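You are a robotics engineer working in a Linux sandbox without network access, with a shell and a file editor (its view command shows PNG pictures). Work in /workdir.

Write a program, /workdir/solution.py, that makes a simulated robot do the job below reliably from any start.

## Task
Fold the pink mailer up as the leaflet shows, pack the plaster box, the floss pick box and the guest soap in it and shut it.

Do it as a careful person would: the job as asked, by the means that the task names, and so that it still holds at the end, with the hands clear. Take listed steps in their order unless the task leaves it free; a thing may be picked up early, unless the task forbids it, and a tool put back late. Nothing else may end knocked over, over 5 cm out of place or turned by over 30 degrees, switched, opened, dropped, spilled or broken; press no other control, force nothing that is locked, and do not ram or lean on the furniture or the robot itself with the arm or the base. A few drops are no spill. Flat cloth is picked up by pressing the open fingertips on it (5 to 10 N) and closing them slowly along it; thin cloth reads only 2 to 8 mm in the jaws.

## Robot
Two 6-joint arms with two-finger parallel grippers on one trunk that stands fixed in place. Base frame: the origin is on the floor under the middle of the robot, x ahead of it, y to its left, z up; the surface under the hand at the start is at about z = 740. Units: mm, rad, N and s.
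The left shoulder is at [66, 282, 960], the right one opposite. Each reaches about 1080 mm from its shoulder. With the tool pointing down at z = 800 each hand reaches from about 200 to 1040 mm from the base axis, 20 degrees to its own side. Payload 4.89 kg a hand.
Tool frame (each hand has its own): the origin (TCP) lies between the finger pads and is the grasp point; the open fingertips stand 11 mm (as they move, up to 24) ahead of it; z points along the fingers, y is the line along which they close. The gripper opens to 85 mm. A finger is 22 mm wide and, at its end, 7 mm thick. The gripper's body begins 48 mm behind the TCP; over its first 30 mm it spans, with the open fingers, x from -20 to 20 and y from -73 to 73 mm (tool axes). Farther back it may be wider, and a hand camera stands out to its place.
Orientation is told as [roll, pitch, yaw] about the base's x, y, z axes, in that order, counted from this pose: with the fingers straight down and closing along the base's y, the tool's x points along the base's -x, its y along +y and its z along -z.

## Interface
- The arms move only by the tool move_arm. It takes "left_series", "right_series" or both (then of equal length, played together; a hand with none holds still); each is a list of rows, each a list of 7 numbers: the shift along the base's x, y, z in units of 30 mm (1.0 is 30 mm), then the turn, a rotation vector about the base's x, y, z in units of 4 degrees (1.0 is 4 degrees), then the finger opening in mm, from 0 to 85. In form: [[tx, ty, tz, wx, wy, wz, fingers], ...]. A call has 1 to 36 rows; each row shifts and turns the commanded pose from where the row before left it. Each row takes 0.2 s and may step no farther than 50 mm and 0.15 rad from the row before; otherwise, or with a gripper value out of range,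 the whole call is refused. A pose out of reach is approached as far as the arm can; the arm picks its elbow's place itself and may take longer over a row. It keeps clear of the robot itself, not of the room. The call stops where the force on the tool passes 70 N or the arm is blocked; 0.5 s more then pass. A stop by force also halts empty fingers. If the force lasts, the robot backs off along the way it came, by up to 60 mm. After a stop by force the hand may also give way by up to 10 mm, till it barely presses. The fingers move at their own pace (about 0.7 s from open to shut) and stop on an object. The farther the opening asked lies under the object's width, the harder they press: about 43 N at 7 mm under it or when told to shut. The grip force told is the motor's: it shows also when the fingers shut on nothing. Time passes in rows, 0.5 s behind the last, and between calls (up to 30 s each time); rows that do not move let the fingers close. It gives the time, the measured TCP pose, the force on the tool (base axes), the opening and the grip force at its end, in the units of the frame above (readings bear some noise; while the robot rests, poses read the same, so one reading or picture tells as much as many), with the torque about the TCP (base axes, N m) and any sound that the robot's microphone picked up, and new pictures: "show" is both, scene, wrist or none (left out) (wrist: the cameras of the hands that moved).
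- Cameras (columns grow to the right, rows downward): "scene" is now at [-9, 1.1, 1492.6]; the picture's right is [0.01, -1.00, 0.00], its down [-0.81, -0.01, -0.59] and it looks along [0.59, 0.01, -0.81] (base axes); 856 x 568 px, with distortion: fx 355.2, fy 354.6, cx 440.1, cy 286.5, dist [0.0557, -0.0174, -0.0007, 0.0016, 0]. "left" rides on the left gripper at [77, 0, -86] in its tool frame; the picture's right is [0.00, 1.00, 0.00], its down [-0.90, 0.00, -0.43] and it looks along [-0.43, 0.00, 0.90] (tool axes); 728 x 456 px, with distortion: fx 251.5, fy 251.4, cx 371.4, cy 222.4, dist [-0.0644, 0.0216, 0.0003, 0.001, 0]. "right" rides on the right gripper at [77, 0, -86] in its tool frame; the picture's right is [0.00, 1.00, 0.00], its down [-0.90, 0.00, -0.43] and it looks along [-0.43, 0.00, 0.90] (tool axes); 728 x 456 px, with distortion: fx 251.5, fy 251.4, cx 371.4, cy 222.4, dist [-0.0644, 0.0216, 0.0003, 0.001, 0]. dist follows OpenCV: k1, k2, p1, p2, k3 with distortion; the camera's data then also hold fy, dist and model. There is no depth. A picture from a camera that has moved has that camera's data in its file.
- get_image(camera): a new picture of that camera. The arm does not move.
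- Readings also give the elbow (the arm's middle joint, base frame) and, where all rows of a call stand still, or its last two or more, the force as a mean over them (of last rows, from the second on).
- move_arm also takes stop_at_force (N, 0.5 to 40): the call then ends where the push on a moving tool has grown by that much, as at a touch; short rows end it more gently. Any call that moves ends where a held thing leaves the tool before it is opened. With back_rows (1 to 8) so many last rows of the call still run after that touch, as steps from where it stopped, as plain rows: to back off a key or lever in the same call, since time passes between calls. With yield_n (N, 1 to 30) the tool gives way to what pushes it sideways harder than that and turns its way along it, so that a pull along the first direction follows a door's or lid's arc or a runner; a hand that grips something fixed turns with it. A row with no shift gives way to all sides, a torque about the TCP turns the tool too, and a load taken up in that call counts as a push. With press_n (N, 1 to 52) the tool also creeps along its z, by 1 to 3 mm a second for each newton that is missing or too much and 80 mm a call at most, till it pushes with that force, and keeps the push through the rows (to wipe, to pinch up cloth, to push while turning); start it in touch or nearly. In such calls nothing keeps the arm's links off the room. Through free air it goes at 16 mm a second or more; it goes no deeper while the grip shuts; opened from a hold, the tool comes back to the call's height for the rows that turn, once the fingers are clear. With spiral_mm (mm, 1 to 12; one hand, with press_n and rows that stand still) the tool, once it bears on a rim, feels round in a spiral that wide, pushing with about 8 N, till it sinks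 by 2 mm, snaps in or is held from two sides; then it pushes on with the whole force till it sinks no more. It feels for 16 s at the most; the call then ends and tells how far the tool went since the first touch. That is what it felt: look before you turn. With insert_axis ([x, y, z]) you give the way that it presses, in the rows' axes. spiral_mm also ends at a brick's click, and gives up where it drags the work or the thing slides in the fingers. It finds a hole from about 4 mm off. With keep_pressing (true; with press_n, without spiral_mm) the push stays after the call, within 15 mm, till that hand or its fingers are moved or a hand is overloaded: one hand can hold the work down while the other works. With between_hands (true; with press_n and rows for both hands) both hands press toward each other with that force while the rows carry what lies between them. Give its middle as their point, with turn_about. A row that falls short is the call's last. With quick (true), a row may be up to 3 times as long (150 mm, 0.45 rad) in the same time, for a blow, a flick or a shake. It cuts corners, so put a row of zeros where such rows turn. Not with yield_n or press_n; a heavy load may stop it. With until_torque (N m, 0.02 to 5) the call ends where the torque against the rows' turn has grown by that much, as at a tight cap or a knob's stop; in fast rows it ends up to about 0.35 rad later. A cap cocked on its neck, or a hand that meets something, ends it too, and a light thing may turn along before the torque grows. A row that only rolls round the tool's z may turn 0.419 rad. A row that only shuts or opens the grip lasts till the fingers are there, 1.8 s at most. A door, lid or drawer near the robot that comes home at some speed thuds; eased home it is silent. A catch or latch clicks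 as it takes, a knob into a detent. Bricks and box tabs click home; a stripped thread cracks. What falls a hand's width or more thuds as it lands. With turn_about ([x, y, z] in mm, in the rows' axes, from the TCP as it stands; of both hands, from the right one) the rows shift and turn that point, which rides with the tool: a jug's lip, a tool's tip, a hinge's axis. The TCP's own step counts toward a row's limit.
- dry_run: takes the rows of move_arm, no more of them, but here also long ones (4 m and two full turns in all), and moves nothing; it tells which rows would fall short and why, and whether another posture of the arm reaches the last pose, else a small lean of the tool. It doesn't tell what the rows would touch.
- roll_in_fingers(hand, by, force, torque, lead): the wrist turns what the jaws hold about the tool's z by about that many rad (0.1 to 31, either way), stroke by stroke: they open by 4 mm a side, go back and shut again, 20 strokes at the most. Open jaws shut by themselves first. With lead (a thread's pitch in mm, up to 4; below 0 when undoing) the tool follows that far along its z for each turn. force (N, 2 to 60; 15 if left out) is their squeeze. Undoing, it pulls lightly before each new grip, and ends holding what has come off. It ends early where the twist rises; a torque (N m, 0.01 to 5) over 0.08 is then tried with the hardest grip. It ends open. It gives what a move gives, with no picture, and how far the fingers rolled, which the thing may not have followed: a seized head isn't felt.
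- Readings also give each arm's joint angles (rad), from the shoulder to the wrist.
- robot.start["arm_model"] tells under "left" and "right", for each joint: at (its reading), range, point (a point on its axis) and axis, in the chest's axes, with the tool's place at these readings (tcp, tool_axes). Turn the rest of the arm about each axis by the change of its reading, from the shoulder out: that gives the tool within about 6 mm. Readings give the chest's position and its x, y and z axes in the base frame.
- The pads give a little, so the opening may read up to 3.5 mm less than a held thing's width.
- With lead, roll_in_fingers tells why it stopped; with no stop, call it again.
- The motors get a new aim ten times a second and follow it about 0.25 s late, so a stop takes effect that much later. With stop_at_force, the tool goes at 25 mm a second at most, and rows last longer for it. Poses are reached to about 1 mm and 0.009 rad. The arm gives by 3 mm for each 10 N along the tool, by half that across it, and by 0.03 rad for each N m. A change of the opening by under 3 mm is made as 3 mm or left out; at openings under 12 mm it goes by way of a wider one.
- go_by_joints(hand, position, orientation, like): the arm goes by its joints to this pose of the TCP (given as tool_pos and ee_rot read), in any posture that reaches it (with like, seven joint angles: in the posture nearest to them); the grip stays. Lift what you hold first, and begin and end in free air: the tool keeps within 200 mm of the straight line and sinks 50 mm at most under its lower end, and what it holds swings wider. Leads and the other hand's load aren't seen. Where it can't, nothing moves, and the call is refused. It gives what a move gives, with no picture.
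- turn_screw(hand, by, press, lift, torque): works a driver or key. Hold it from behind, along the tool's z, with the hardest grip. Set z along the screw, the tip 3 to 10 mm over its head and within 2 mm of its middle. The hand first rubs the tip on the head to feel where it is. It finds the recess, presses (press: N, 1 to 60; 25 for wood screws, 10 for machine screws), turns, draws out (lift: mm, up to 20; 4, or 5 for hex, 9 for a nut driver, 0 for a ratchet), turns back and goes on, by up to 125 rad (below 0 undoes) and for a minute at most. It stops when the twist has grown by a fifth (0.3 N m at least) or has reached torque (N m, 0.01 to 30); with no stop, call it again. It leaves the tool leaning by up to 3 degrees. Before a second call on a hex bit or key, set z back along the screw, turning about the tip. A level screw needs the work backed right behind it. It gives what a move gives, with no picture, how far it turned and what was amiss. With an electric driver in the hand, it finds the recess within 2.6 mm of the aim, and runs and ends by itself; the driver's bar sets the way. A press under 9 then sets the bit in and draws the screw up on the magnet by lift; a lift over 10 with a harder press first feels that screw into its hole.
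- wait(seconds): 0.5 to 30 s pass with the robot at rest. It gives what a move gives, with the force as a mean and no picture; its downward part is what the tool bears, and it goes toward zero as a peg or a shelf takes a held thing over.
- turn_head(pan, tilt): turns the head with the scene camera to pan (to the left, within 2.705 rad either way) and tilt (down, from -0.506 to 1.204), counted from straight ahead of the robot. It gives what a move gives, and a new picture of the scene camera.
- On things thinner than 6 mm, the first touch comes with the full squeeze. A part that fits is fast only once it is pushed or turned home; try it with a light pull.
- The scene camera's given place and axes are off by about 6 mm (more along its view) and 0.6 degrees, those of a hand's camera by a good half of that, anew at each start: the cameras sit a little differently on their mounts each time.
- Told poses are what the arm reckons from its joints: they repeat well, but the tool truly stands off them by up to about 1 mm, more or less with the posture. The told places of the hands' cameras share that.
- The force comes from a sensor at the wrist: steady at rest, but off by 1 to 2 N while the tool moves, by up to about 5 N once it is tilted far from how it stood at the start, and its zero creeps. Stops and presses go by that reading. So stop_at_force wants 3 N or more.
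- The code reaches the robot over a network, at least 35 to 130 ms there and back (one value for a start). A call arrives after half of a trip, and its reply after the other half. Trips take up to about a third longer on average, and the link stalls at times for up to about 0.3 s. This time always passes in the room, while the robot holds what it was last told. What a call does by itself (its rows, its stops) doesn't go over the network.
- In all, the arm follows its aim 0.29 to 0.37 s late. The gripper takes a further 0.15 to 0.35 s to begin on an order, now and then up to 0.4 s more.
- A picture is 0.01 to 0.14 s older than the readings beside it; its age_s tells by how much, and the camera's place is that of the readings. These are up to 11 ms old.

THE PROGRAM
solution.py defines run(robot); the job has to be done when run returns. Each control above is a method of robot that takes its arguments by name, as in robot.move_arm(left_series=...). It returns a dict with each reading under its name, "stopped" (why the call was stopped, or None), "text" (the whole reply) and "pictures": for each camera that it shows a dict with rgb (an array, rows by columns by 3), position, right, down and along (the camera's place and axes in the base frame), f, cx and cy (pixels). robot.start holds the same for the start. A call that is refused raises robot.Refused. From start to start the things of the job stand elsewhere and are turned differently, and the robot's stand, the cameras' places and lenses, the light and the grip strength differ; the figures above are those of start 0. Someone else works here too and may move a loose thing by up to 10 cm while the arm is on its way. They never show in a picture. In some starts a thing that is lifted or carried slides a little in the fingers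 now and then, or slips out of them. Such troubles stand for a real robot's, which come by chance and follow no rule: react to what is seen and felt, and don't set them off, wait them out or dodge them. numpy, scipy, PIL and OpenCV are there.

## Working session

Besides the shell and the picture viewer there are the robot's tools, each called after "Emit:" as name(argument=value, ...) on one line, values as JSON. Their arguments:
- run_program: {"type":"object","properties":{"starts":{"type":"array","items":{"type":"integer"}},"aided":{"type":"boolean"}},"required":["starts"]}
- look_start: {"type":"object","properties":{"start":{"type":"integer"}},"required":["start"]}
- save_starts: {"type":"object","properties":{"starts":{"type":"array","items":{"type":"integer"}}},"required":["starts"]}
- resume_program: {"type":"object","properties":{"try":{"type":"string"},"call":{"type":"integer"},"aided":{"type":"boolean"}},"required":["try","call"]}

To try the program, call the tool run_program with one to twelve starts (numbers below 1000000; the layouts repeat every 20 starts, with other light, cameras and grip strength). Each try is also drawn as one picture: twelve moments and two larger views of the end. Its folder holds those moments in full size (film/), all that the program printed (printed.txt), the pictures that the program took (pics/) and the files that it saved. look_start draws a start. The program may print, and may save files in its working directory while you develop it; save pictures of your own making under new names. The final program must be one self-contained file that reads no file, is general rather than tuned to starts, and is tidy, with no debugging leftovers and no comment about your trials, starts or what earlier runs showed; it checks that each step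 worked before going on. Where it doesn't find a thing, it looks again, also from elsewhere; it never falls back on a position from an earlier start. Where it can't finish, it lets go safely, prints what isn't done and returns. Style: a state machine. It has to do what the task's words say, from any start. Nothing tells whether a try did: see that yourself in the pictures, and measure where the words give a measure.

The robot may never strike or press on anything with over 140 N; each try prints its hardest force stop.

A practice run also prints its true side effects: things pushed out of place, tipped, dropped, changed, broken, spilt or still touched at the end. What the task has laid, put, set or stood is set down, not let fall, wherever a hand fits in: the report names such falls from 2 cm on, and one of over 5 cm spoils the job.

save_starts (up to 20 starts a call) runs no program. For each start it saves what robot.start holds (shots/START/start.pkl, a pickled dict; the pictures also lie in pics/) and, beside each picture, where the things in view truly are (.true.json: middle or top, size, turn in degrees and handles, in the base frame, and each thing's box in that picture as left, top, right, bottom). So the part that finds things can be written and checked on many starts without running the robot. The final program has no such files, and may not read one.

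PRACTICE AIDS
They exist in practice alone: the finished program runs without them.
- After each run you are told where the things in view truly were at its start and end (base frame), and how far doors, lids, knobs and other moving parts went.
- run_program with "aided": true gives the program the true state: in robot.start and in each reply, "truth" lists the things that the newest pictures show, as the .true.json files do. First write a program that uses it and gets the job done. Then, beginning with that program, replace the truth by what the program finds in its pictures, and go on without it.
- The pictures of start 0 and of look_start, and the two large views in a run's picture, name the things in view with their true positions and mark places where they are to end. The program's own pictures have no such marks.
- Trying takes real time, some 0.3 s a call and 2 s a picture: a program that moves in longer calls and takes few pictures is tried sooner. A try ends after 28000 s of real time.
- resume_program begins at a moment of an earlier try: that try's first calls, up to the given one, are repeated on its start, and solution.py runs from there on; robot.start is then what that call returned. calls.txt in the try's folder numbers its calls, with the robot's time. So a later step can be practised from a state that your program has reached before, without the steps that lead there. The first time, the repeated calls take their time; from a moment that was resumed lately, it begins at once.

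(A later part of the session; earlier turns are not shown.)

Emit:
run_program(starts=[11,13,14,15,16,17,18,25], aided=true)

```text
start 11: the program ran to its end; ended at 450 s after 276 calls; force stops 0; side effects: none; picture: runs/021_start11/film.png
truly, at the start (base frame, mm): pink mailer middle [388.0, 195.0, 741.0], turned -109.0 degrees; plaster box middle [365.0, -170.0, 752.0], turned -123.0 degrees; pink mailer inside top [392.0, 194.0, 743.0], turned -109.0 degrees; floss pick box middle [437.0, -211.0, 752.0], turned -120.0 degrees; guest soap middle [509.0, -253.0, 753.0], turned -117.0 degrees; grey tub middle [518.0, -475.0, 760.0], turned -90.0 degrees; pink mailer back wall middle [482.0, 162.0, 741.0], turned to -0.0 degrees (shut 90.0, open 0.0); pink mailer lid middle [575.0, 129.0, 741.0], turned to -0.0 degrees (shut 90.0, open 0.0); pink mailer left back ear middle [521.0, 278.0, 741.0], turned to 0.0 degrees (shut 90.0, open 0.0); pink mailer left lid wing middle [613.0, 239.0, 741.0], turned to 0.0 degrees (shut 90.0, open 0.0); order tray middle [437.0, -211.0, 746.0], turned -120.0 degrees; pink mailer tuck flap middle [664.0, 98.0, 741.0], turned to -0.0 degrees (shut 90.0, open 0.0); pink mailer right back ear middle [440.0, 47.0, 741.0], turned to 0.0 degrees (shut 90.0, open 0.0); pink mailer right lid wing middle [536.0, 20.0, 741.0], turned to 0.0 degrees (shut 90.0, open 0.0); pink mailer left outer wall middle [433.0, 324.0, 741.0], turned to 0.0 degrees (shut 90.0, open 0.0); pink mailer left wall top middle [447.0, 364.0, 741.0], turned to 0.0 degrees (shut 90.0, open 0.0)
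truly, at the end (base frame, mm): pink mailer right wall top middle [484.0, 159.0, 818.0], turned to 93.0 degrees (shut 90.0, open 0.0); pink mailer left wall top middle [490.0, 350.0, 818.0], turned to 93.3 degrees (shut 90.0, open 0.0); pink mailer right outer wall middle [484.0, 156.0, 780.0], turned to 89.7 degrees (shut 90.0, open 0.0); pink mailer left outer wall middle [490.0, 353.0, 780.0], turned to 89.7 degrees (shut 90.0, open 0.0); pink mailer right lid wing middle [486.0, 168.0, 787.0], turned to 90.7 degrees (shut 90.0, open 0.0); pink mailer left lid wing middle [491.0, 341.0, 787.0], turned to 91.2 degrees (shut 90.0, open 0.0); pink mailer right inner wall middle [484.0, 163.0, 780.0], turned to 86.5 degrees (shut 90.0, open 0.0); pink mailer left inner wall middle [490.0, 346.0, 780.0], turned to 86.2 degrees (shut 90.0, open 0.0); pink mailer lid middle [487.0, 254.0, 816.0], turned to 91.2 degrees (shut 90.0, open 0.0); pink mailer back wall middle [548.0, 253.0, 780.0], turned to 91.0 degrees (shut 90.0, open 0.0); pink mailer tuck flap middle [428.0, 256.0, 779.0], turned to 88.5 degrees (shut 90.0, open 0.0); pink mailer front wall middle [425.0, 257.0, 780.0], turned to 89.3 degrees (shut 90.0, open 0.0); order tray middle [436.0, -211.0, 746.0], turned -120.0 degrees; mailer leaflet middle [852.0, 108.0, 873.0], turned -105.0 degrees
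truly, parts that move: pink mailer back wall turns from 90 (shut) to 0 (open) degrees: -0 at the start, -0 to 151.7 on the way, 91 at the end; pink mailer lid turns from 90 (shut) to 0 (open) degrees: -0 at the start, -0.8 to 91.2 on the way, 91.2 at the end; pink mailer left back ear turns from 90 (shut) to 0 (open) degrees: 0 at the start, -41.8 to 155 on the way, 89.5 at the end; pink mailer left lid wing turns from 90 (shut) to 0 (open) degrees: 0 at the start, -1.4 to 172 on the way, 91.2 at the end; pink mailer tuck flap turns from 90 (shut) to 0 (open) degrees: -0 at the start, -0 to 128.3 on the way, 88.5 at the end; pink mailer right back ear turns from 90 (shut) to 0 (open) degrees: 0 at the start, -41.8 to 164.2 on the way, 90 at the end; pink mailer right lid wing turns from 90 (shut) to 0 (open) degrees: 0 at the start, 0 to 172 on the way, 90.7 at the end; pink mailer left outer wall turns from 90 (shut) to 0 (open) degrees: 0 at the start, 0 to 90.4 on the way, 89.7 at the end
The mailer is folded, packed and shut.

start 13: the program ran to its end; ended at 449 s after 277 calls; force stops 1, the hardest at 70 N; side effects: none; picture: runs/021_start13/film.png
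truly, at the start (base frame, mm): pink mailer middle [404.0, 240.0, 741.0], turned -121.0 degrees; plaster box middle [514.0, -75.0, 752.0], turned 176.0 degrees; pink mailer inside top [408.0, 238.0, 743.0], turned -121.0 degrees; floss pick box middle [513.0, -158.0, 752.0], turned 179.0 degrees; guest soap middle [511.0, -241.0, 753.0], turned -178.0 degrees; pink mailer left lid wing middle [634.0, 236.0, 741.0], turned to 0.0 degrees (shut 90.0, open 0.0); pink mailer left back ear middle [552.0, 294.0, 741.0], turned to 0.0 degrees (shut 90.0, open 0.0); mailer leaflet middle [885.0, 275.0, 873.0], turned -87.0 degrees; pink mailer left wall top middle [497.0, 393.0, 741.0], turned to 0.0 degrees (shut 90.0, open 0.0); pink mailer left inner wall middle [519.0, 428.0, 741.0], turned to 0.0 degrees (shut 90.0, open 0.0); pink mailer left outer wall middle [475.0, 357.0, 741.0], turned to 0.0 degrees (shut 90.0, open 0.0); grey tub middle [518.0, -425.0, 760.0], turned -90.0 degrees; pink mailer lid middle [574.0, 137.0, 741.0], turned to -0.0 degrees (shut 90.0, open 0.0); pink mailer back wall middle [490.0, 188.0, 741.0], turned to -0.0 degrees (shut 90.0, open 0.0); order tray middle [513.0, -158.0, 746.0], turned 179.0 degrees; pink mailer tuck flap middle [655.0, 88.0, 741.0], turned to -0.0 degrees (shut 90.0, open 0.0)
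truly, at the end (base frame, mm): pink mailer left wall top middle [483.0, 388.0, 818.0], turned to 93.3 degrees (shut 90.0, open 0.0); pink mailer right wall top middle [478.0, 198.0, 818.0], turned to 93.2 degrees (shut 90.0, open 0.0); pink mailer left outer wall middle [483.0, 391.0, 780.0], turned to 89.7 degrees (shut 90.0, open 0.0); pink mailer right outer wall middle [478.0, 194.0, 780.0], turned to 89.7 degrees (shut 90.0, open 0.0); pink mailer left lid wing middle [484.0, 379.0, 787.0], turned to 91.2 degrees (shut 90.0, open 0.0); pink mailer right lid wing middle [480.0, 206.0, 787.0], turned to 91.0 degrees (shut 90.0, open 0.0); pink mailer left inner wall middle [483.0, 384.0, 780.0], turned to 86.1 degrees (shut 90.0, open 0.0); pink mailer right inner wall middle [478.0, 201.0, 780.0], turned to 86.2 degrees (shut 90.0, open 0.0); pink mailer lid middle [481.0, 293.0, 816.0], turned to 91.1 degrees (shut 90.0, open 0.0); pink mailer back wall middle [541.0, 291.0, 780.0], turned to 91.0 degrees (shut 90.0, open 0.0); pink mailer tuck flap middle [421.0, 294.0, 779.0], turned to 88.5 degrees (shut 90.0, open 0.0); pink mailer front wall middle [418.0, 294.0, 780.0], turned to 89.3 degrees (shut 90.0, open 0.0); order tray middle [512.0, -160.0, 746.0], turned 179.0 degrees
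truly, parts that move: pink mailer left lid wing turns from 90 (shut) to 0 (open) degrees: 0 at the start, -1.4 to 172 on the way, 91.2 at the end; pink mailer left back ear turns from 90 (shut) to 0 (open) degrees: 0 at the start, -44.4 to 155.9 on the way, 89.6 at the end; pink mailer left wall top turns from 90 (shut) to 0 (open) degrees: 0 at the start, -1.1 to 94.5 on the way, 93.3 at the end; pink mailer left inner wall turns from 90 (shut) to 0 (open) degrees: 0 at the start, 0 to 120.9 on the way, 86.1 at the end; pink mailer left outer wall turns from 90 (shut) to 0 (open) degrees: 0 at the start, 0 to 90.4 on the way, 89.7 at the end; pink mailer lid turns from 90 (shut) to 0 (open) degrees: -0 at the start, -1.9 to 91.2 on the way, 91.1 at the end; pink mailer back wall turns from 90 (shut) to 0 (open) degrees: -0 at the start, -0 to 152.4 on the way, 91 at the end; pink mailer tuck flap turns from 90 (shut) to 0 (open) degrees: -0 at the start, -0 to 129.6 on the way, 88.5 at the end
The mailer is folded, packed and shut.

start 14: the program ran to its end; ended at 317 s after 153 calls; force stops 0; side effects: none; picture: runs/021_start14/film.png
truly, at the start (base frame, mm): pink mailer middle [550.0, 263.0, 741.0], turned -65.0 degrees; plaster box middle [694.0, -301.0, 752.0], turned 27.0 degrees; pink mailer inside top [554.0, 265.0, 743.0], turned -65.0 degrees; floss pick box middle [653.0, -229.0, 752.0], turned 30.0 degrees; guest soap middle [611.0, -157.0, 753.0], turned 33.0 degrees; pink mailer back wall middle [641.0, 306.0, 741.0], turned to -0.0 degrees (shut 90.0, open 0.0); pink mailer right back ear middle [692.0, 195.0, 741.0], turned to 0.0 degrees (shut 90.0, open 0.0); order tray middle [653.0, -229.0, 746.0], turned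 30.0 degrees; pink mailer lid middle [730.0, 348.0, 741.0], turned to 0.0 degrees (shut 90.0, open 0.0); pink mailer left back ear middle [587.0, 416.0, 741.0], turned to 0.0 degrees (shut 90.0, open 0.0); pink mailer right outer wall middle [609.0, 140.0, 741.0], turned to -0.0 degrees (shut 90.0, open 0.0); pink mailer right lid wing middle [779.0, 244.0, 741.0], turned to 0.0 degrees (shut 90.0, open 0.0); pink mailer left outer wall middle [492.0, 387.0, 741.0], turned to 0.0 degrees (shut 90.0, open 0.0); pink mailer left lid wing middle [680.0, 453.0, 741.0], turned to 0.0 degrees (shut 90.0, open 0.0); pink mailer front wall middle [460.0, 221.0, 741.0], turned to 0.0 degrees (shut 90.0, open 0.0); pink mailer right wall top middle [627.0, 102.0, 741.0], turned to 0.0 degrees (shut 90.0, open 0.0)
truly, at the end (base frame, mm): pink mailer middle [529.0, 245.0, 742.0], turned -90.0 degrees; plaster box middle [694.0, -301.0, 752.0], turned 27.0 degrees; pink mailer inside top [533.0, 245.0, 743.0], turned -90.0 degrees; floss pick box middle [653.0, -229.0, 752.0], turned 30.0 degrees; guest soap middle [611.0, -157.0, 753.0], turned 33.0 degrees; pink mailer right wall top middle [530.0, 66.0, 742.0], turned to 0.9 degrees (shut 90.0, open 0.0); pink mailer right inner wall middle [530.0, 25.0, 742.0], turned to 0.0 degrees (shut 90.0, open 0.0); pink mailer right outer wall middle [530.0, 108.0, 742.0], turned to -0.0 degrees (shut 90.0, open 0.0); pink mailer right front ear middle [434.0, 122.0, 755.0], turned to 0.1 degrees (shut 90.0, open 0.0); pink mailer right back ear middle [628.0, 123.0, 749.0], turned to 0.0 degrees (shut 90.0, open 0.0); pink mailer left inner wall middle [528.0, 465.0, 742.0], turned to 0.0 degrees (shut 90.0, open 0.0); pink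 mailer left wall top middle [529.0, 424.0, 742.0], turned to 0.2 degrees (shut 90.0, open 0.0); pink mailer left outer wall middle [529.0, 382.0, 742.0], turned to 0.0 degrees (shut 90.0, open 0.0); pink mailer left back ear middle [627.0, 368.0, 749.0], turned to 0.0 degrees (shut 90.0, open 0.0); pink mailer right lid wing middle [726.0, 130.0, 766.0], turned to -0.0 degrees (shut 90.0, open 0.0); pink mailer front wall middle [432.0, 245.0, 755.0], turned to 21.0 degrees (shut 90.0, open 0.0)
truly, parts that move: pink mailer back wall turns from 90 (shut) to 0 (open) degrees: -0 at the start, -0 to 120.5 on the way, 11.2 at the end; pink mailer right back ear turns from 90 (shut) to 0 (open) degrees: 0 at the start, 0 to 0 on the way, 0 at the end; pink mailer lid turns from 90 (shut) to 0 (open) degrees: 0 at the start, -1.7 to 10.1 on the way, -1.7 at the end; pink mailer left back ear turns from 90 (shut) to 0 (open) degrees: 0 at the start, 0 to 0 on the way, 0 at the end; pink mailer right outer wall turns from 90 (shut) to 0 (open) degrees: -0 at the start, -0.1 to -0 on the way, -0 at the end; pink mailer right lid wing turns from 90 (shut) to 0 (open) degrees: 0 at the start, 0 to 0 on the way, -0 at the end; pink mailer left outer wall turns from 90 (shut) to 0 (open) degrees: 0 at the start, 0 to 0 on the way, 0 at the end; pink mailer left lid wing turns from 90 (shut) to 0 (open) degrees: 0 at the start, 0 to 0 on the way, 0 at the end
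Stopped: it failed 6 times to fold the back up. Not done: fold the back up, fold the front up, fold the left back ear in, square the back, fold the left front ear in, lift the left lining, roll the left wall, lock the left wall, fold the right back ear in, fold the right front ear in, lift the right lining, roll the right wall, lock the right wall, pick the plaster box, pack the plaster box, pick the floss pick box, pack the floss pick box, pick the guest soap, pack the guest soap, fold the flap, fold the right wing, fold the left wing, shut the lid, stand clear.

start 15: the program ran to its end; ended at 452 s after 281 calls; force stops 0; side effects: none; picture: runs/021_start15/film.png
truly, at the start (base frame, mm): pink mailer middle [453.0, 141.0, 741.0], turned -55.0 degrees; plaster box middle [366.0, -138.0, 752.0], turned -121.0 degrees; pink mailer inside top [456.0, 143.0, 743.0], turned -55.0 degrees; floss pick box middle [440.0, -177.0, 752.0], turned -118.0 degrees; guest soap middle [513.0, -215.0, 753.0], turned -115.0 degrees; pink mailer back wall middle [535.0, 198.0, 741.0], turned to -0.0 degrees (shut 90.0, open 0.0); pink mailer lid middle [616.0, 255.0, 741.0], turned to 0.0 degrees (shut 90.0, open 0.0); pink mailer left back ear middle [464.0, 298.0, 741.0], turned to 0.0 degrees (shut 90.0, open 0.0); pink mailer left lid wing middle [549.0, 350.0, 741.0], turned to 0.0 degrees (shut 90.0, open 0.0); pink mailer right back ear middle [604.0, 97.0, 741.0], turned to 0.0 degrees (shut 90.0, open 0.0); pink mailer right lid wing middle [682.0, 160.0, 741.0], turned to 0.0 degrees (shut 90.0, open 0.0); pink mailer tuck flap middle [693.0, 309.0, 741.0], turned to -0.0 degrees (shut 90.0, open 0.0); pink mailer left outer wall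 middle [375.0, 253.0, 741.0], turned to 0.0 degrees (shut 90.0, open 0.0); pink mailer right outer wall middle [532.0, 29.0, 741.0], turned to -0.0 degrees (shut 90.0, open 0.0); pink mailer left wall top middle [350.0, 287.0, 741.0], turned to 0.0 degrees (shut 90.0, open 0.0); pink mailer right inner wall middle [579.0, -39.0, 741.0], turned to 0.0 degrees (shut 90.0, open 0.0)
truly, at the end (base frame, mm): pink mailer right wall top middle [488.0, 150.0, 818.0], turned to 93.4 degrees (shut 90.0, open 0.0); pink mailer left wall top middle [497.0, 340.0, 818.0], turned to 93.4 degrees (shut 90.0, open 0.0); pink mailer right outer wall middle [488.0, 146.0, 780.0], turned to 89.7 degrees (shut 90.0, open 0.0); pink mailer left outer wall middle [497.0, 343.0, 780.0], turned to 89.7 degrees (shut 90.0, open 0.0); pink mailer right lid wing middle [490.0, 158.0, 787.0], turned to 90.9 degrees (shut 90.0, open 0.0); pink mailer left lid wing middle [498.0, 331.0, 787.0], turned to 90.9 degrees (shut 90.0, open 0.0); pink mailer right inner wall middle [488.0, 154.0, 780.0], turned to 86.0 degrees (shut 90.0, open 0.0); pink mailer left inner wall middle [497.0, 336.0, 780.0], turned to 86.0 degrees (shut 90.0, open 0.0); pink mailer lid middle [493.0, 245.0, 816.0], turned to 91.1 degrees (shut 90.0, open 0.0); order tray middle [440.0, -177.0, 746.0], turned -118.0 degrees; pink mailer back wall middle [553.0, 242.0, 780.0], turned to 91.0 degrees (shut 90.0, open 0.0); pink mailer tuck flap middle [434.0, 248.0, 779.0], turned to 88.5 degrees (shut 90.0, open 0.0); pink mailer front wall middle [431.0, 248.0, 780.0], turned to 89.3 degrees (shut 90.0, open 0.0)
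truly, parts that move: pink mailer back wall turns from 90 (shut) to 0 (open) degrees: -0 at the start, -0 to 154 on the way, 91 at the end; pink mailer lid turns from 90 (shut) to 0 (open) degrees: 0 at the start, -1 to 91.2 on the way, 91.1 at the end; pink mailer left back ear turns from 90 (shut) to 0 (open) degrees: 0 at the start, -50.3 to 154.4 on the way, 89.6 at the end; pink mailer left lid wing turns from 90 (shut) to 0 (open) degrees: 0 at the start, -1.4 to 172 on the way, 90.9 at the end; pink mailer right back ear turns from 90 (shut) to 0 (open) degrees: 0 at the start, -50.3 to 159.3 on the way, 89.9 at the end; pink mailer right lid wing turns from 90 (shut) to 0 (open) degrees: 0 at the start, 0 to 172 on the way, 90.9 at the end; pink mailer tuck flap turns from 90 (shut) to 0 (open) degrees: -0 at the start, -0 to 130.2 on the way, 88.5 at the end; pink mailer left outer wall turns from 90 (shut) to 0 (open) degrees: 0 at the start, 0 to 90.4 on the way, 89.7 at the end
The mailer is folded, packed and shut.

start 16: the program ran to its end; ended at 497 s after 284 calls; force stops 1, the hardest at 70 N; side effects: none; picture: runs/021_start16/film.png
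truly, at the start (base frame, mm): pink mailer middle [432.0, 201.0, 741.0], turned -104.0 degrees; plaster box middle [565.0, -166.0, 752.0], turned 109.0 degrees; pink mailer inside top [435.0, 200.0, 743.0], turned -104.0 degrees; floss pick box middle [488.0, -196.0, 752.0], turned 112.0 degrees; guest soap middle [410.0, -226.0, 753.0], turned 115.0 degrees; pink mailer left lid wing middle [652.0, 266.0, 741.0], turned to 0.0 degrees (shut 90.0, open 0.0); pink mailer left back ear middle [557.0, 297.0, 741.0], turned to 0.0 degrees (shut 90.0, open 0.0); order tray middle [488.0, -196.0, 746.0], turned 112.0 degrees; pink mailer lid middle [624.0, 154.0, 741.0], turned to 0.0 degrees (shut 90.0, open 0.0); pink mailer back wall middle [529.0, 177.0, 741.0], turned to -0.0 degrees (shut 90.0, open 0.0); pink mailer left outer wall middle [464.0, 334.0, 741.0], turned to 0.0 degrees (shut 90.0, open 0.0); pink mailer left wall top middle [474.0, 375.0, 741.0], turned to 0.0 degrees (shut 90.0, open 0.0); pink mailer left inner wall middle [484.0, 415.0, 741.0], turned to 0.0 degrees (shut 90.0, open 0.0); grey tub middle [568.0, -475.0, 760.0], turned -90.0 degrees; pink mailer tuck flap middle [716.0, 131.0, 741.0], turned to -0.0 degrees (shut 90.0, open 0.0); mailer leaflet middle [916.0, 309.0, 873.0], turned -77.0 degrees
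truly, at the end (base frame, mm): pink mailer left wall top middle [471.0, 308.0, 818.0], turned to 93.4 degrees (shut 90.0, open 0.0); pink mailer right wall top middle [460.0, 117.0, 818.0], turned to 92.8 degrees (shut 90.0, open 0.0); pink mailer left outer wall middle [471.0, 311.0, 780.0], turned to 89.7 degrees (shut 90.0, open 0.0); pink mailer right outer wall middle [460.0, 114.0, 780.0], turned to 89.7 degrees (shut 90.0, open 0.0); pink mailer right lid wing middle [462.0, 126.0, 787.0], turned to 91.0 degrees (shut 90.0, open 0.0); pink mailer left lid wing middle [472.0, 298.0, 787.0], turned to 93.0 degrees (shut 90.0, open 0.0); pink mailer left inner wall middle [471.0, 304.0, 780.0], turned to 86.0 degrees (shut 90.0, open 0.0); pink mailer right inner wall middle [460.0, 121.0, 780.0], turned to 86.6 degrees (shut 90.0, open 0.0); order tray middle [488.0, -196.0, 746.0], turned 112.0 degrees; pink mailer lid middle [466.0, 212.0, 816.0], turned to 91.2 degrees (shut 90.0, open 0.0); pink mailer back wall middle [526.0, 209.0, 780.0], turned to 91.0 degrees (shut 90.0, open 0.0); pink mailer tuck flap middle [407.0, 216.0, 779.0], turned to 88.5 degrees (shut 90.0, open 0.0); pink mailer front wall middle [404.0, 216.0, 780.0], turned to 89.3 degrees (shut 90.0, open 0.0); mailer leaflet middle [916.0, 309.0, 873.0], turned -77.0 degrees
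truly, parts that move: pink mailer left lid wing turns from 90 (shut) to 0 (open) degrees: 0 at the start, -1.4 to 172 on the way, 93 at the end; pink mailer left back ear turns from 90 (shut) to 0 (open) degrees: 0 at the start, -47 to 155.3 on the way, 89.6 at the end; pink mailer lid turns from 90 (shut) to 0 (open) degrees: 0 at the start, -1 to 91.2 on the way, 91.2 at the end; pink mailer back wall turns from 90 (shut) to 0 (open) degrees: -0 at the start, -0 to 153.1 on the way, 91 at the end; pink mailer left outer wall turns from 90 (shut) to 0 (open) degrees: 0 at the start, 0 to 90.4 on the way, 89.7 at the end; pink mailer left wall top turns from 90 (shut) to 0 (open) degrees: 0 at the start, 0 to 94.8 on the way, 93.4 at the end; pink mailer left inner wall turns from 90 (shut) to 0 (open) degrees: 0 at the start, 0 to 121.5 on the way, 86 at the end; pink mailer tuck flap turns from 90 (shut) to 0 (open) degrees: -0 at the start, -0 to 128 on the way, 88.5 at the end
The mailer is folded, packed and shut.

start 17: the program ran to its end; ended at 452 s after 270 calls; force stops 0; side effects: none; picture: runs/021_start17/film.png
truly, at the start (base frame, mm): pink mailer middle [455.0, 136.0, 741.0], turned -93.0 degrees; plaster box middle [517.0, -246.0, 752.0], turned -118.0 degrees; pink mailer inside top [459.0, 135.0, 743.0], turned -93.0 degrees; floss pick box middle [593.0, -280.0, 752.0], turned -115.0 degrees; guest soap middle [668.0, -315.0, 753.0], turned -112.0 degrees; order tray middle [593.0, -280.0, 746.0], turned -115.0 degrees; pink mailer left lid wing middle [659.0, 242.0, 741.0], turned to 0.0 degrees (shut 90.0, open 0.0); pink mailer left back ear middle [560.0, 253.0, 741.0], turned to 0.0 degrees (shut 90.0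, open 0.0); pink mailer lid middle [654.0, 126.0, 741.0], turned to 0.0 degrees (shut 90.0, open 0.0); pink mailer back wall middle [556.0, 131.0, 741.0], turned to -0.0 degrees (shut 90.0, open 0.0); pink mailer tuck flap middle [748.0, 122.0, 741.0], turned to -0.0 degrees (shut 90.0, open 0.0); pink mailer left outer wall middle [462.0, 273.0, 741.0], turned to 0.0 degrees (shut 90.0, open 0.0); pink mailer left wall top middle [464.0, 314.0, 741.0], turned to 0.0 degrees (shut 90.0, open 0.0); pink mailer right lid wing middle [648.0, 10.0, 741.0], turned to 0.0 degrees (shut 90.0, open 0.0); grey tub middle [618.0, -625.0, 760.0], turned -90.0 degrees; pink mailer left inner wall middle [466.0, 356.0, 741.0], turned to 0.0 degrees (shut 90.0, open 0.0)
truly, at the end (base frame, mm): pink mailer right wall top middle [509.0, 136.0, 818.0], turned to 93.3 degrees (shut 90.0, open 0.0); pink mailer left wall top middle [515.0, 327.0, 818.0], turned to 93.5 degrees (shut 90.0, open 0.0); pink mailer right outer wall middle [508.0, 133.0, 780.0], turned to 89.7 degrees (shut 90.0, open 0.0); pink mailer left outer wall middle [515.0, 330.0, 780.0], turned to 89.7 degrees (shut 90.0, open 0.0); pink mailer right lid wing middle [510.0, 144.0, 787.0], turned to 89.8 degrees (shut 90.0, open 0.0); pink mailer left lid wing middle [516.0, 318.0, 787.0], turned to 90.3 degrees (shut 90.0, open 0.0); pink mailer right inner wall middle [509.0, 140.0, 780.0], turned to 86.2 degrees (shut 90.0, open 0.0); pink mailer left inner wall middle [515.0, 323.0, 780.0], turned to 86.0 degrees (shut 90.0, open 0.0); pink mailer lid middle [512.0, 231.0, 816.0], turned to 91.2 degrees (shut 90.0, open 0.0); pink mailer back wall middle [573.0, 229.0, 780.0], turned to 91.0 degrees (shut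 90.0, open 0.0); pink mailer tuck flap middle [453.0, 233.0, 779.0], turned to 88.5 degrees (shut 90.0, open 0.0); pink mailer front wall middle [450.0, 234.0, 780.0], turned to 89.3 degrees (shut 90.0, open 0.0); order tray middle [593.0, -280.0, 746.0], turned -115.0 degrees
truly, parts that move: pink mailer left lid wing turns from 90 (shut) to 0 (open) degrees: 0 at the start, -1.4 to 172 on the way, 90.3 at the end; pink mailer left back ear turns from 90 (shut) to 0 (open) degrees: 0 at the start, -46.2 to 155.1 on the way, 89.6 at the end; pink mailer lid turns from 90 (shut) to 0 (open) degrees: 0 at the start, -1.4 to 91.2 on the way, 91.2 at the end; pink mailer back wall turns from 90 (shut) to 0 (open) degrees: -0 at the start, -0 to 152.9 on the way, 91 at the end; pink mailer tuck flap turns from 90 (shut) to 0 (open) degrees: -0 at the start, -0 to 130.3 on the way, 88.5 at the end; pink mailer left outer wall turns from 90 (shut) to 0 (open) degrees: 0 at the start, 0 to 90.4 on the way, 89.7 at the end; pink mailer left wall top turns from 90 (shut) to 0 (open) degrees: 0 at the start, 0 to 94.8 on the way, 93.5 at the end; pink mailer right lid wing turns from 90 (shut) to 0 (open) degrees: 0 at the start, 0 to 172 on the way, 89.8 at the end
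The mailer is folded, packed and shut.

start 18: the program ran to its end; ended at 354 s after 213 calls; force stops 1, the hardest at 70 N; side effects: order plasters broken; picture: runs/021_start18/film.png
truly, at the start (base frame, mm): pink mailer middle [551.0, 194.0, 741.0], turned -74.0 degrees; plaster box middle [570.0, -156.0, 752.0], turned 104.0 degrees; pink mailer inside top [555.0, 195.0, 743.0], turned -74.0 degrees; floss pick box middle [491.0, -181.0, 752.0], turned 107.0 degrees; guest soap middle [412.0, -205.0, 753.0], turned 110.0 degrees; pink mailer left lid wing middle [709.0, 361.0, 741.0], turned to 0.0 degrees (shut 90.0, open 0.0); pink mailer lid middle [742.0, 249.0, 741.0], turned to 0.0 degrees (shut 90.0, open 0.0); pink mailer tuck flap middle [833.0, 276.0, 741.0], turned to -0.0 degrees (shut 90.0, open 0.0); pink mailer back wall middle [647.0, 222.0, 741.0], turned to -0.0 degrees (shut 90.0, open 0.0); pink mailer left back ear middle [611.0, 339.0, 741.0], turned to 0.0 degrees (shut 90.0, open 0.0); pink mailer right lid wing middle [774.0, 138.0, 741.0], turned to 0.0 degrees (shut 90.0, open 0.0); mailer leaflet middle [1000.0, 232.0, 873.0], turned -82.0 degrees; pink mailer right back ear middle [680.0, 104.0, 741.0], turned to 0.0 degrees (shut 90.0, open 0.0); pink mailer left outer wall middle [513.0, 326.0, 741.0], turned to 0.0 degrees (shut 90.0, open 0.0); pink mailer left wall top middle [501.0, 366.0, 741.0], turned to 0.0 degrees (shut 90.0, open 0.0); order tray middle [491.0, -181.0, 746.0], turned 107.0 degrees
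truly, at the end (base frame, mm): pink mailer middle [530.0, 243.0, 741.0], turned -89.0 degrees; plaster box middle [573.0, -155.0, 752.0], turned 104.0 degrees; pink mailer inside top [534.0, 243.0, 743.0], turned -89.0 degrees; floss pick box middle [491.0, -181.0, 752.0], turned 107.0 degrees; guest soap middle [412.0, -205.0, 753.0], turned 110.0 degrees; pink mailer left lid wing middle [591.0, 359.0, 878.0], turned to 0.0 degrees (shut 90.0, open 0.0); order tray middle [491.0, -181.0, 746.0], turned 107.0 degrees; pink mailer left wall top middle [529.0, 338.0, 818.0], turned to 93.4 degrees (shut 90.0, open 0.0); pink mailer left outer wall middle [529.0, 341.0, 780.0], turned to 89.7 degrees (shut 90.0, open 0.0); pink mailer left inner wall middle [529.0, 334.0, 780.0], turned to 86.0 degrees (shut 90.0, open 0.0); pink mailer left front ear middle [495.0, 337.0, 779.0], turned to 89.6 degrees (shut 90.0, open 0.0); pink mailer tuck flap middle [579.0, 243.0, 970.0], turned to 27.0 degrees (shut 90.0, open 0.0); pink mailer lid middle [593.0, 244.0, 878.0], turned to -0.0 degrees (shut 90.0, open 0.0); pink mailer back wall middle [592.0, 244.0, 780.0], turned to 89.3 degrees (shut 90.0, open 0.0); pink mailer right lid wing middle [595.0, 128.0, 878.0], turned to 0.0 degrees (shut 90.0, open 0.0); pink mailer front wall middle [469.0, 242.0, 780.0], turned to 89.8 degrees (shut 90.0, open 0.0)
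truly, parts that move: pink mailer left lid wing turns from 90 (shut) to 0 (open) degrees: 0 at the start, 0 to 0 on the way, 0 at the end; pink mailer lid turns from 90 (shut) to 0 (open) degrees: 0 at the start, -0.1 to 10 on the way, -0 at the end; pink mailer tuck flap turns from 90 (shut) to 0 (open) degrees: -0 at the start, -0 to 60.3 on the way, 27 at the end; pink mailer back wall turns from 90 (shut) to 0 (open) degrees: -0 at the start, -0 to 151.7 on the way, 89.3 at the end; pink mailer left back ear turns from 90 (shut) to 0 (open) degrees: 0 at the start, -41.7 to 155.5 on the way, 89.6 at the end; pink mailer right lid wing turns from 90 (shut) to 0 (open) degrees: 0 at the start, 0 to 0 on the way, 0 at the end; pink mailer right back ear turns from 90 (shut) to 0 (open) degrees: 0 at the start, -41.7 to 159.6 on the way, 89.6 at the end; pink mailer left outer wall turns from 90 (shut) to 0 (open) degrees: 0 at the start, 0 to 90.4 on the way, 89.7 at the end
Stopped: it failed 6 times to pick the plaster box. Not done: pick the plaster box, pack the plaster box, pick the floss pick box, pack the floss pick box, pick the guest soap, pack the guest soap, fold the flap, fold the right wing, fold the left wing, shut the lid, stand clear.

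start 25: the program ran to its end; ended at 520 s after 312 calls; force stops 8, the hardest at 70 N; side effects: none; picture: runs/021_start25/film.png
truly, at the start (base frame, mm): pink mailer middle [415.0, 141.0, 741.0], turned -99.0 degrees; plaster box middle [349.0, -177.0, 752.0], turned 166.0 degrees; pink mailer inside top [419.0, 141.0, 743.0], turned -99.0 degrees; floss pick box middle [333.0, -258.0, 752.0], turned 169.0 degrees; guest soap middle [317.0, -340.0, 753.0], turned 172.0 degrees; pink mailer back wall middle [515.0, 126.0, 741.0], turned to -0.0 degrees (shut 90.0, open 0.0); pink mailer lid middle [612.0, 112.0, 741.0], turned to -0.0 degrees (shut 90.0, open 0.0); pink mailer right back ear middle [495.0, 5.0, 741.0], turned to 0.0 degrees (shut 90.0, open 0.0); pink mailer right lid wing middle [594.0, -3.0, 741.0], turned to 0.0 degrees (shut 90.0, open 0.0); pink mailer left back ear middle [531.0, 248.0, 741.0], turned to 0.0 degrees (shut 90.0, open 0.0); pink mailer left lid wing middle [629.0, 226.0, 741.0], turned to 0.0 degrees (shut 90.0, open 0.0); pink mailer tuck flap middle [705.0, 98.0, 741.0], turned to -0.0 degrees (shut 90.0, open 0.0); pink mailer right outer wall middle [395.0, 6.0, 741.0], turned to 0.0 degrees (shut 90.0, open 0.0); pink mailer left outer wall middle [436.0, 277.0, 741.0], turned to 0.0 degrees (shut 90.0, open 0.0); pink mailer right wall top middle [389.0, -36.0, 741.0], turned to 0.0 degrees (shut 90.0, open 0.0); pink mailer left wall top middle [442.0, 318.0, 741.0], turned to 0.0 degrees (shut 90.0, open 0.0)
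truly, at the end (base frame, mm): pink mailer right wall top middle [487.0, 142.0, 819.0], turned to 86.2 degrees (shut 90.0, open 0.0); pink mailer left wall top middle [497.0, 332.0, 818.0], turned to 92.3 degrees (shut 90.0, open 0.0); pink mailer right outer wall middle [487.0, 139.0, 780.0], turned to 89.7 degrees (shut 90.0, open 0.0); pink mailer left outer wall middle [498.0, 336.0, 780.0], turned to 89.7 degrees (shut 90.0, open 0.0); pink mailer left lid wing middle [498.0, 324.0, 787.0], turned to 90.5 degrees (shut 90.0, open 0.0); pink mailer right inner wall middle [487.0, 146.0, 781.0], turned to 93.2 degrees (shut 90.0, open 0.0); pink mailer right lid wing middle [489.0, 153.0, 787.0], turned to 95.4 degrees (shut 90.0, open 0.0); pink mailer left inner wall middle [497.0, 329.0, 780.0], turned to 87.2 degrees (shut 90.0, open 0.0); pink mailer lid middle [492.0, 237.0, 816.0], turned to 91.2 degrees (shut 90.0, open 0.0); pink mailer back wall middle [553.0, 234.0, 780.0], turned to 91.0 degrees (shut 90.0, open 0.0); pink mailer tuck flap middle [433.0, 241.0, 779.0], turned to 88.5 degrees (shut 90.0, open 0.0); pink mailer front wall middle [430.0, 241.0, 780.0], turned to 89.3 degrees (shut 90.0, open 0.0); order tray middle [333.0, -258.0, 746.0], turned 169.0 degrees; mailer leaflet middle [894.0, 80.0, 873.0], turned -91.0 degrees
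truly, parts that move: pink mailer back wall turns from 90 (shut) to 0 (open) degrees: -0 at the start, -0 to 152.6 on the way, 91 at the end; pink mailer lid turns from 90 (shut) to 0 (open) degrees: -0 at the start, -1.4 to 91.2 on the way, 91.2 at the end; pink mailer right back ear turns from 90 (shut) to 0 (open) degrees: 0 at the start, -45.2 to 158.7 on the way, 90 at the end; pink mailer right lid wing turns from 90 (shut) to 0 (open) degrees: 0 at the start, 0 to 172 on the way, 95.4 at the end; pink mailer left back ear turns from 90 (shut) to 0 (open) degrees: 0 at the start, -45.2 to 155.3 on the way, 89.5 at the end; pink mailer left lid wing turns from 90 (shut) to 0 (open) degrees: 0 at the start, -1.4 to 172 on the way, 90.5 at the end; pink mailer tuck flap turns from 90 (shut) to 0 (open) degrees: -0 at the start, -0 to 127.4 on the way, 88.5 at the end; pink mailer right outer wall turns from 90 (shut) to 0 (open) degrees: 0 at the start, -0.2 to 90.4 on the way, 89.7 at the end
The mailer is folded, packed and shut.
```

```bash
cd /workdir; grep -v "scene [pfg]" runs/021_start14/log.txt | sed -n 5,36p | cut -c1-170; echo; sed -n '/^pick the plaster box t/,$p' runs/021_start18/verbose.txt | head -42 | cut -c1-190
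```

```text
lift the flap t=16
  #18 M522,248,7.9 e[-0.2  0.7 -0.1] 730/43 0.2s  
  #22 M514,245,2.2 e[0.2 1.  0.2] 682/60 0.2s  
  #29 M514,246,1.9 e[-0.4  0.6 -0.1] 738/66 0.2s  
  #39 M514,246,2.0 e[0.2 0.7 0. ] flap=5 759/57 0.3s  
  FAILED
lift the flap (again 1) t=49
  #49 M514,246,2.1 e[0.5 0.9 0.1] flap=27 763/53 0.3s  
lift the front if it lies handy t=67
raise the back t=67
  #56 M515,246,2.1 e[0.7 0.6 0.1] 851/52 0.2s  
  #61 M514,246,2.0 e[0.1 0.6 0. ] back=51(51) flap=30 763/90 0.4s  
lift the front t=86
  #68 M514,245,2.2 e[-0.1  0.1  0.2] 623/92 623/92 623/92 1.2s  
  #72 M603,246,1.3 e[0.3 0.3 0.3] 699/66 0.2s  
  #79 M604,247,1.1 e[-0.2  1.2  0.1] 811/55 0.2s  
  #91 M607,248,1.0 e[-1.2  1.2  0. ] front=20(21) 786/64 0.3s  
fold the back up t=127
  #98 M607,247,1.2 e[-1.2  0.5  0.2] 677/78 0.2s  
  #102 M528,245,-0.0 e[-0.5  0.2 -0. ] 650/70 0.2s  
  #109 M528,246,-0.2 e[-1.   1.4 -0.2] 778/91 0.2s  
  #116 M529,246,-0.1 e[-0.4  1.4 -0.1] back=12(12) lbea=-0 rbea=-1(0) 812/110 885/45 1.4s  
  FAILED
fold the back up (again 1) t=168
  #123 M529,247,-0.1 e[-0.5  1.6 -0.1] back=11(11) lbea=-0 rbea=-1(0) 873/49 0.6s  
  FAILED
fold the back up (again 2) t=194
  #130 M529,246,0.0 e[-0.4  1.3  0. ] back=11(11) lbea=-0 rbea=-0(0) 885/40 0.6s  
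  FAILED
fold the back up (again 3) t=221
  #137 M529,247,0.0 e[-0.1  1.5  0. ] back=11(11) lbea=-0 rbea=-0(0) 890/43 0.6s  
  FAILED

pick the plaster box t=279
    158 t=283 m6  r[-14. -95.  98.] e[ -0.9  -1.2 -24.5] F[-0.  -0.3 -0.2] o44.7/0  
    159 t=284 m4  r[ -24.3 -104.6  119.6] e[  5.6  90.7 -29.6] F[0.  0.9 0. ] o44.7/0 in row 3 (left hand): passed its limit at 70 N  
    160 t=286 m3 press,inser,keep_ l[-10.7  94.7   6.3] e[ 0.1 -1.2 -0.4] F[ 2.8 -1.  12.8] o9.1/43  
    161 t=287 m4  r[ -30.5 -190.2  151. ] e[-0.7 -0.2  1. ] F[-0.1 -0.5 -0.3] o44.7/0  
    162 t=290 m6  l[-12.2  95.1 113.9] e[-1.2  0.4 -8.8] F[-0.1  0.6  0.8] o45.2/0  
    163 t=292 m4  l[-29.6 190.  150.8] e[0.4 0.  0.7] F[-1.1  0.6  0.8] o45.2/0  
    164 t=293 m2  l[ 19.8 219.4 169.9] e[-0.2 -0.6 -0.1] F[-1.7  0.8  1.2] o0.0/31  
    165 t=296 m10  r[  33.3 -395.   129.8] e[-0.6  0.6  1.7] F[-0.5 -0.2  0.3] o68.1/0  
  #166 right plast (([ 570. , -156.5]), -76) e[ 0.  -0.5  0. ]
    167 t=298 m2  r[  30.5 -397.8   48.6] e[-0.3  1.3  2.5] F[-0.2 -0.7  0.1] o68.1/0  
  #168 right plast (([ 570.5, -157. ]), -76) e[ 0.5 -1.   0. ]
    169 t=300 m6 stop_ r[  30.9 -399.6   11.7] e[-0.5 -0.1 -0.4] F[-0.4 -0.7  0.2] o68.1/0  
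    170 t=303 m2  r[  30.9 -400.     7.3] e[-0.6 -0.1 -0.9] F[-0.  -0.4  0.2] o51.5/0 in row 2 (right hand): the held thing left the tool ['heard: crack']
    171 t=304 m1  r[  32.1 -399.8    7.9] e[0.6 0.2 0.1] F[-0.2 -0.5  0.2] o49.1/0  
    172 t=305 m2  r[  32.1 -399.8    7.5] e[0.6 0.2 0.2] F[-0.1 -0.8 -0.1] o46.3/4  
    173 t=307 m4  r[  31.1 -399.5   92.1] e[-0.3 -0.1 -0. ] F[-0.2 -0.4 -0.3] o68.1/0  
  FAILED
pick the plaster box (again 1) t=307
    174 t=308 m1  r[  31.3 -399.5  128. ] e[-0.1  0.  -0.1] F[-0.1 -0.3 -0.4] o68.1/0  
  #175 right plast (([ 571., -157.]), -76) e[ 0. -1.  0.]
    176 t=309 m2  r[  31.8 -399.6   45.8] e[-0.1 -0.1 -0.3] F[ 0.1 -0.2  0.1] o68.1/0  
  #177 right plast (([ 570., -157.]), -76) e[-1. -1.  0.]
    178 t=312 m6 stop_ r[  30.5 -399.2   12. ] e[-0.4  0.2 -0.1] F[-0.5 -0.2  0.7] o68.1/0  
    179 t=313 m2  r[  30.6 -399.7    7.8] e[-0.4  0.2 -0. ] F[-0.  -0.4  1. ] o49.1/0  
    180 t=314 m2  r[  30.5 -399.8    7.3] e[-0.5  0.2 -0. ] F[-0.  -0.1  0.5] o46.3/1  
    181 t=316 m4  r[  30.6 -399.4   92.2] e[-0.3  0.  -0. ] F[ 0.1 -0.6  0.4] o68.4/0  
  FAILED
pick the plaster box (again 2) t=316
    182 t=317 m1  r[  30.5 -399.3  128.4] e[-0.4  0.1  0.2] F[-0.2 -0.4 -0.6] o68.4/0  
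  #183 right plast (([ 569.5, -157. ]), -76) e[ 0.5 -1.   0. ]
    184 t=319 m2  r[  30.5 -399.6   45.8] e[ 0.1 -0.2 -0.4] F[-0.2 -0.5  0.1] o68.4/0  
  #185 right plast (([ 570.5, -156.5]), -76) e[ 1.5 -0.5  0. ]
    186 t=321 m6 stop_ r[  31.8 -398.6   12.6] e[0.4 0.4 0.4] F[-0.1 -0.3  0.5] o68.4/0  
    187 t=323 m2  r[  32.  -399.1    8.1] e[0.5 0.4 0.4] F[-0.3 -0.3 -0.2] o48.4/0  
    188 t=324 m2  r[  32.  -399.     7.8] e[0.5 0.5 0.5] F[ 0.1 -0.5  0.6] o46.3/3  
    189 t=326 m4  r[  31.2 -398.6   92.5] e[-0.2  0.3  0.4] F[-0.4 -0.5 -0.9] o68.1/0  
  FAILED
pick the plaster box (again 3) t=326
    190 t=327 m1  r[  31.1 -398.7  127.8] e[-0.3  0.2 -0.3] F[-0.2 -0.4 -0.5] o68.1/0  
  #191 right plast (([ 571., -157.]), -76) e[ 0. -1.  0.]
    192 t=328 m2  r[  32.  -399.4   46.4] e[0.1 0.1 0.3] F[-0.3 -0.4 -0.1] o68.1/0  
```

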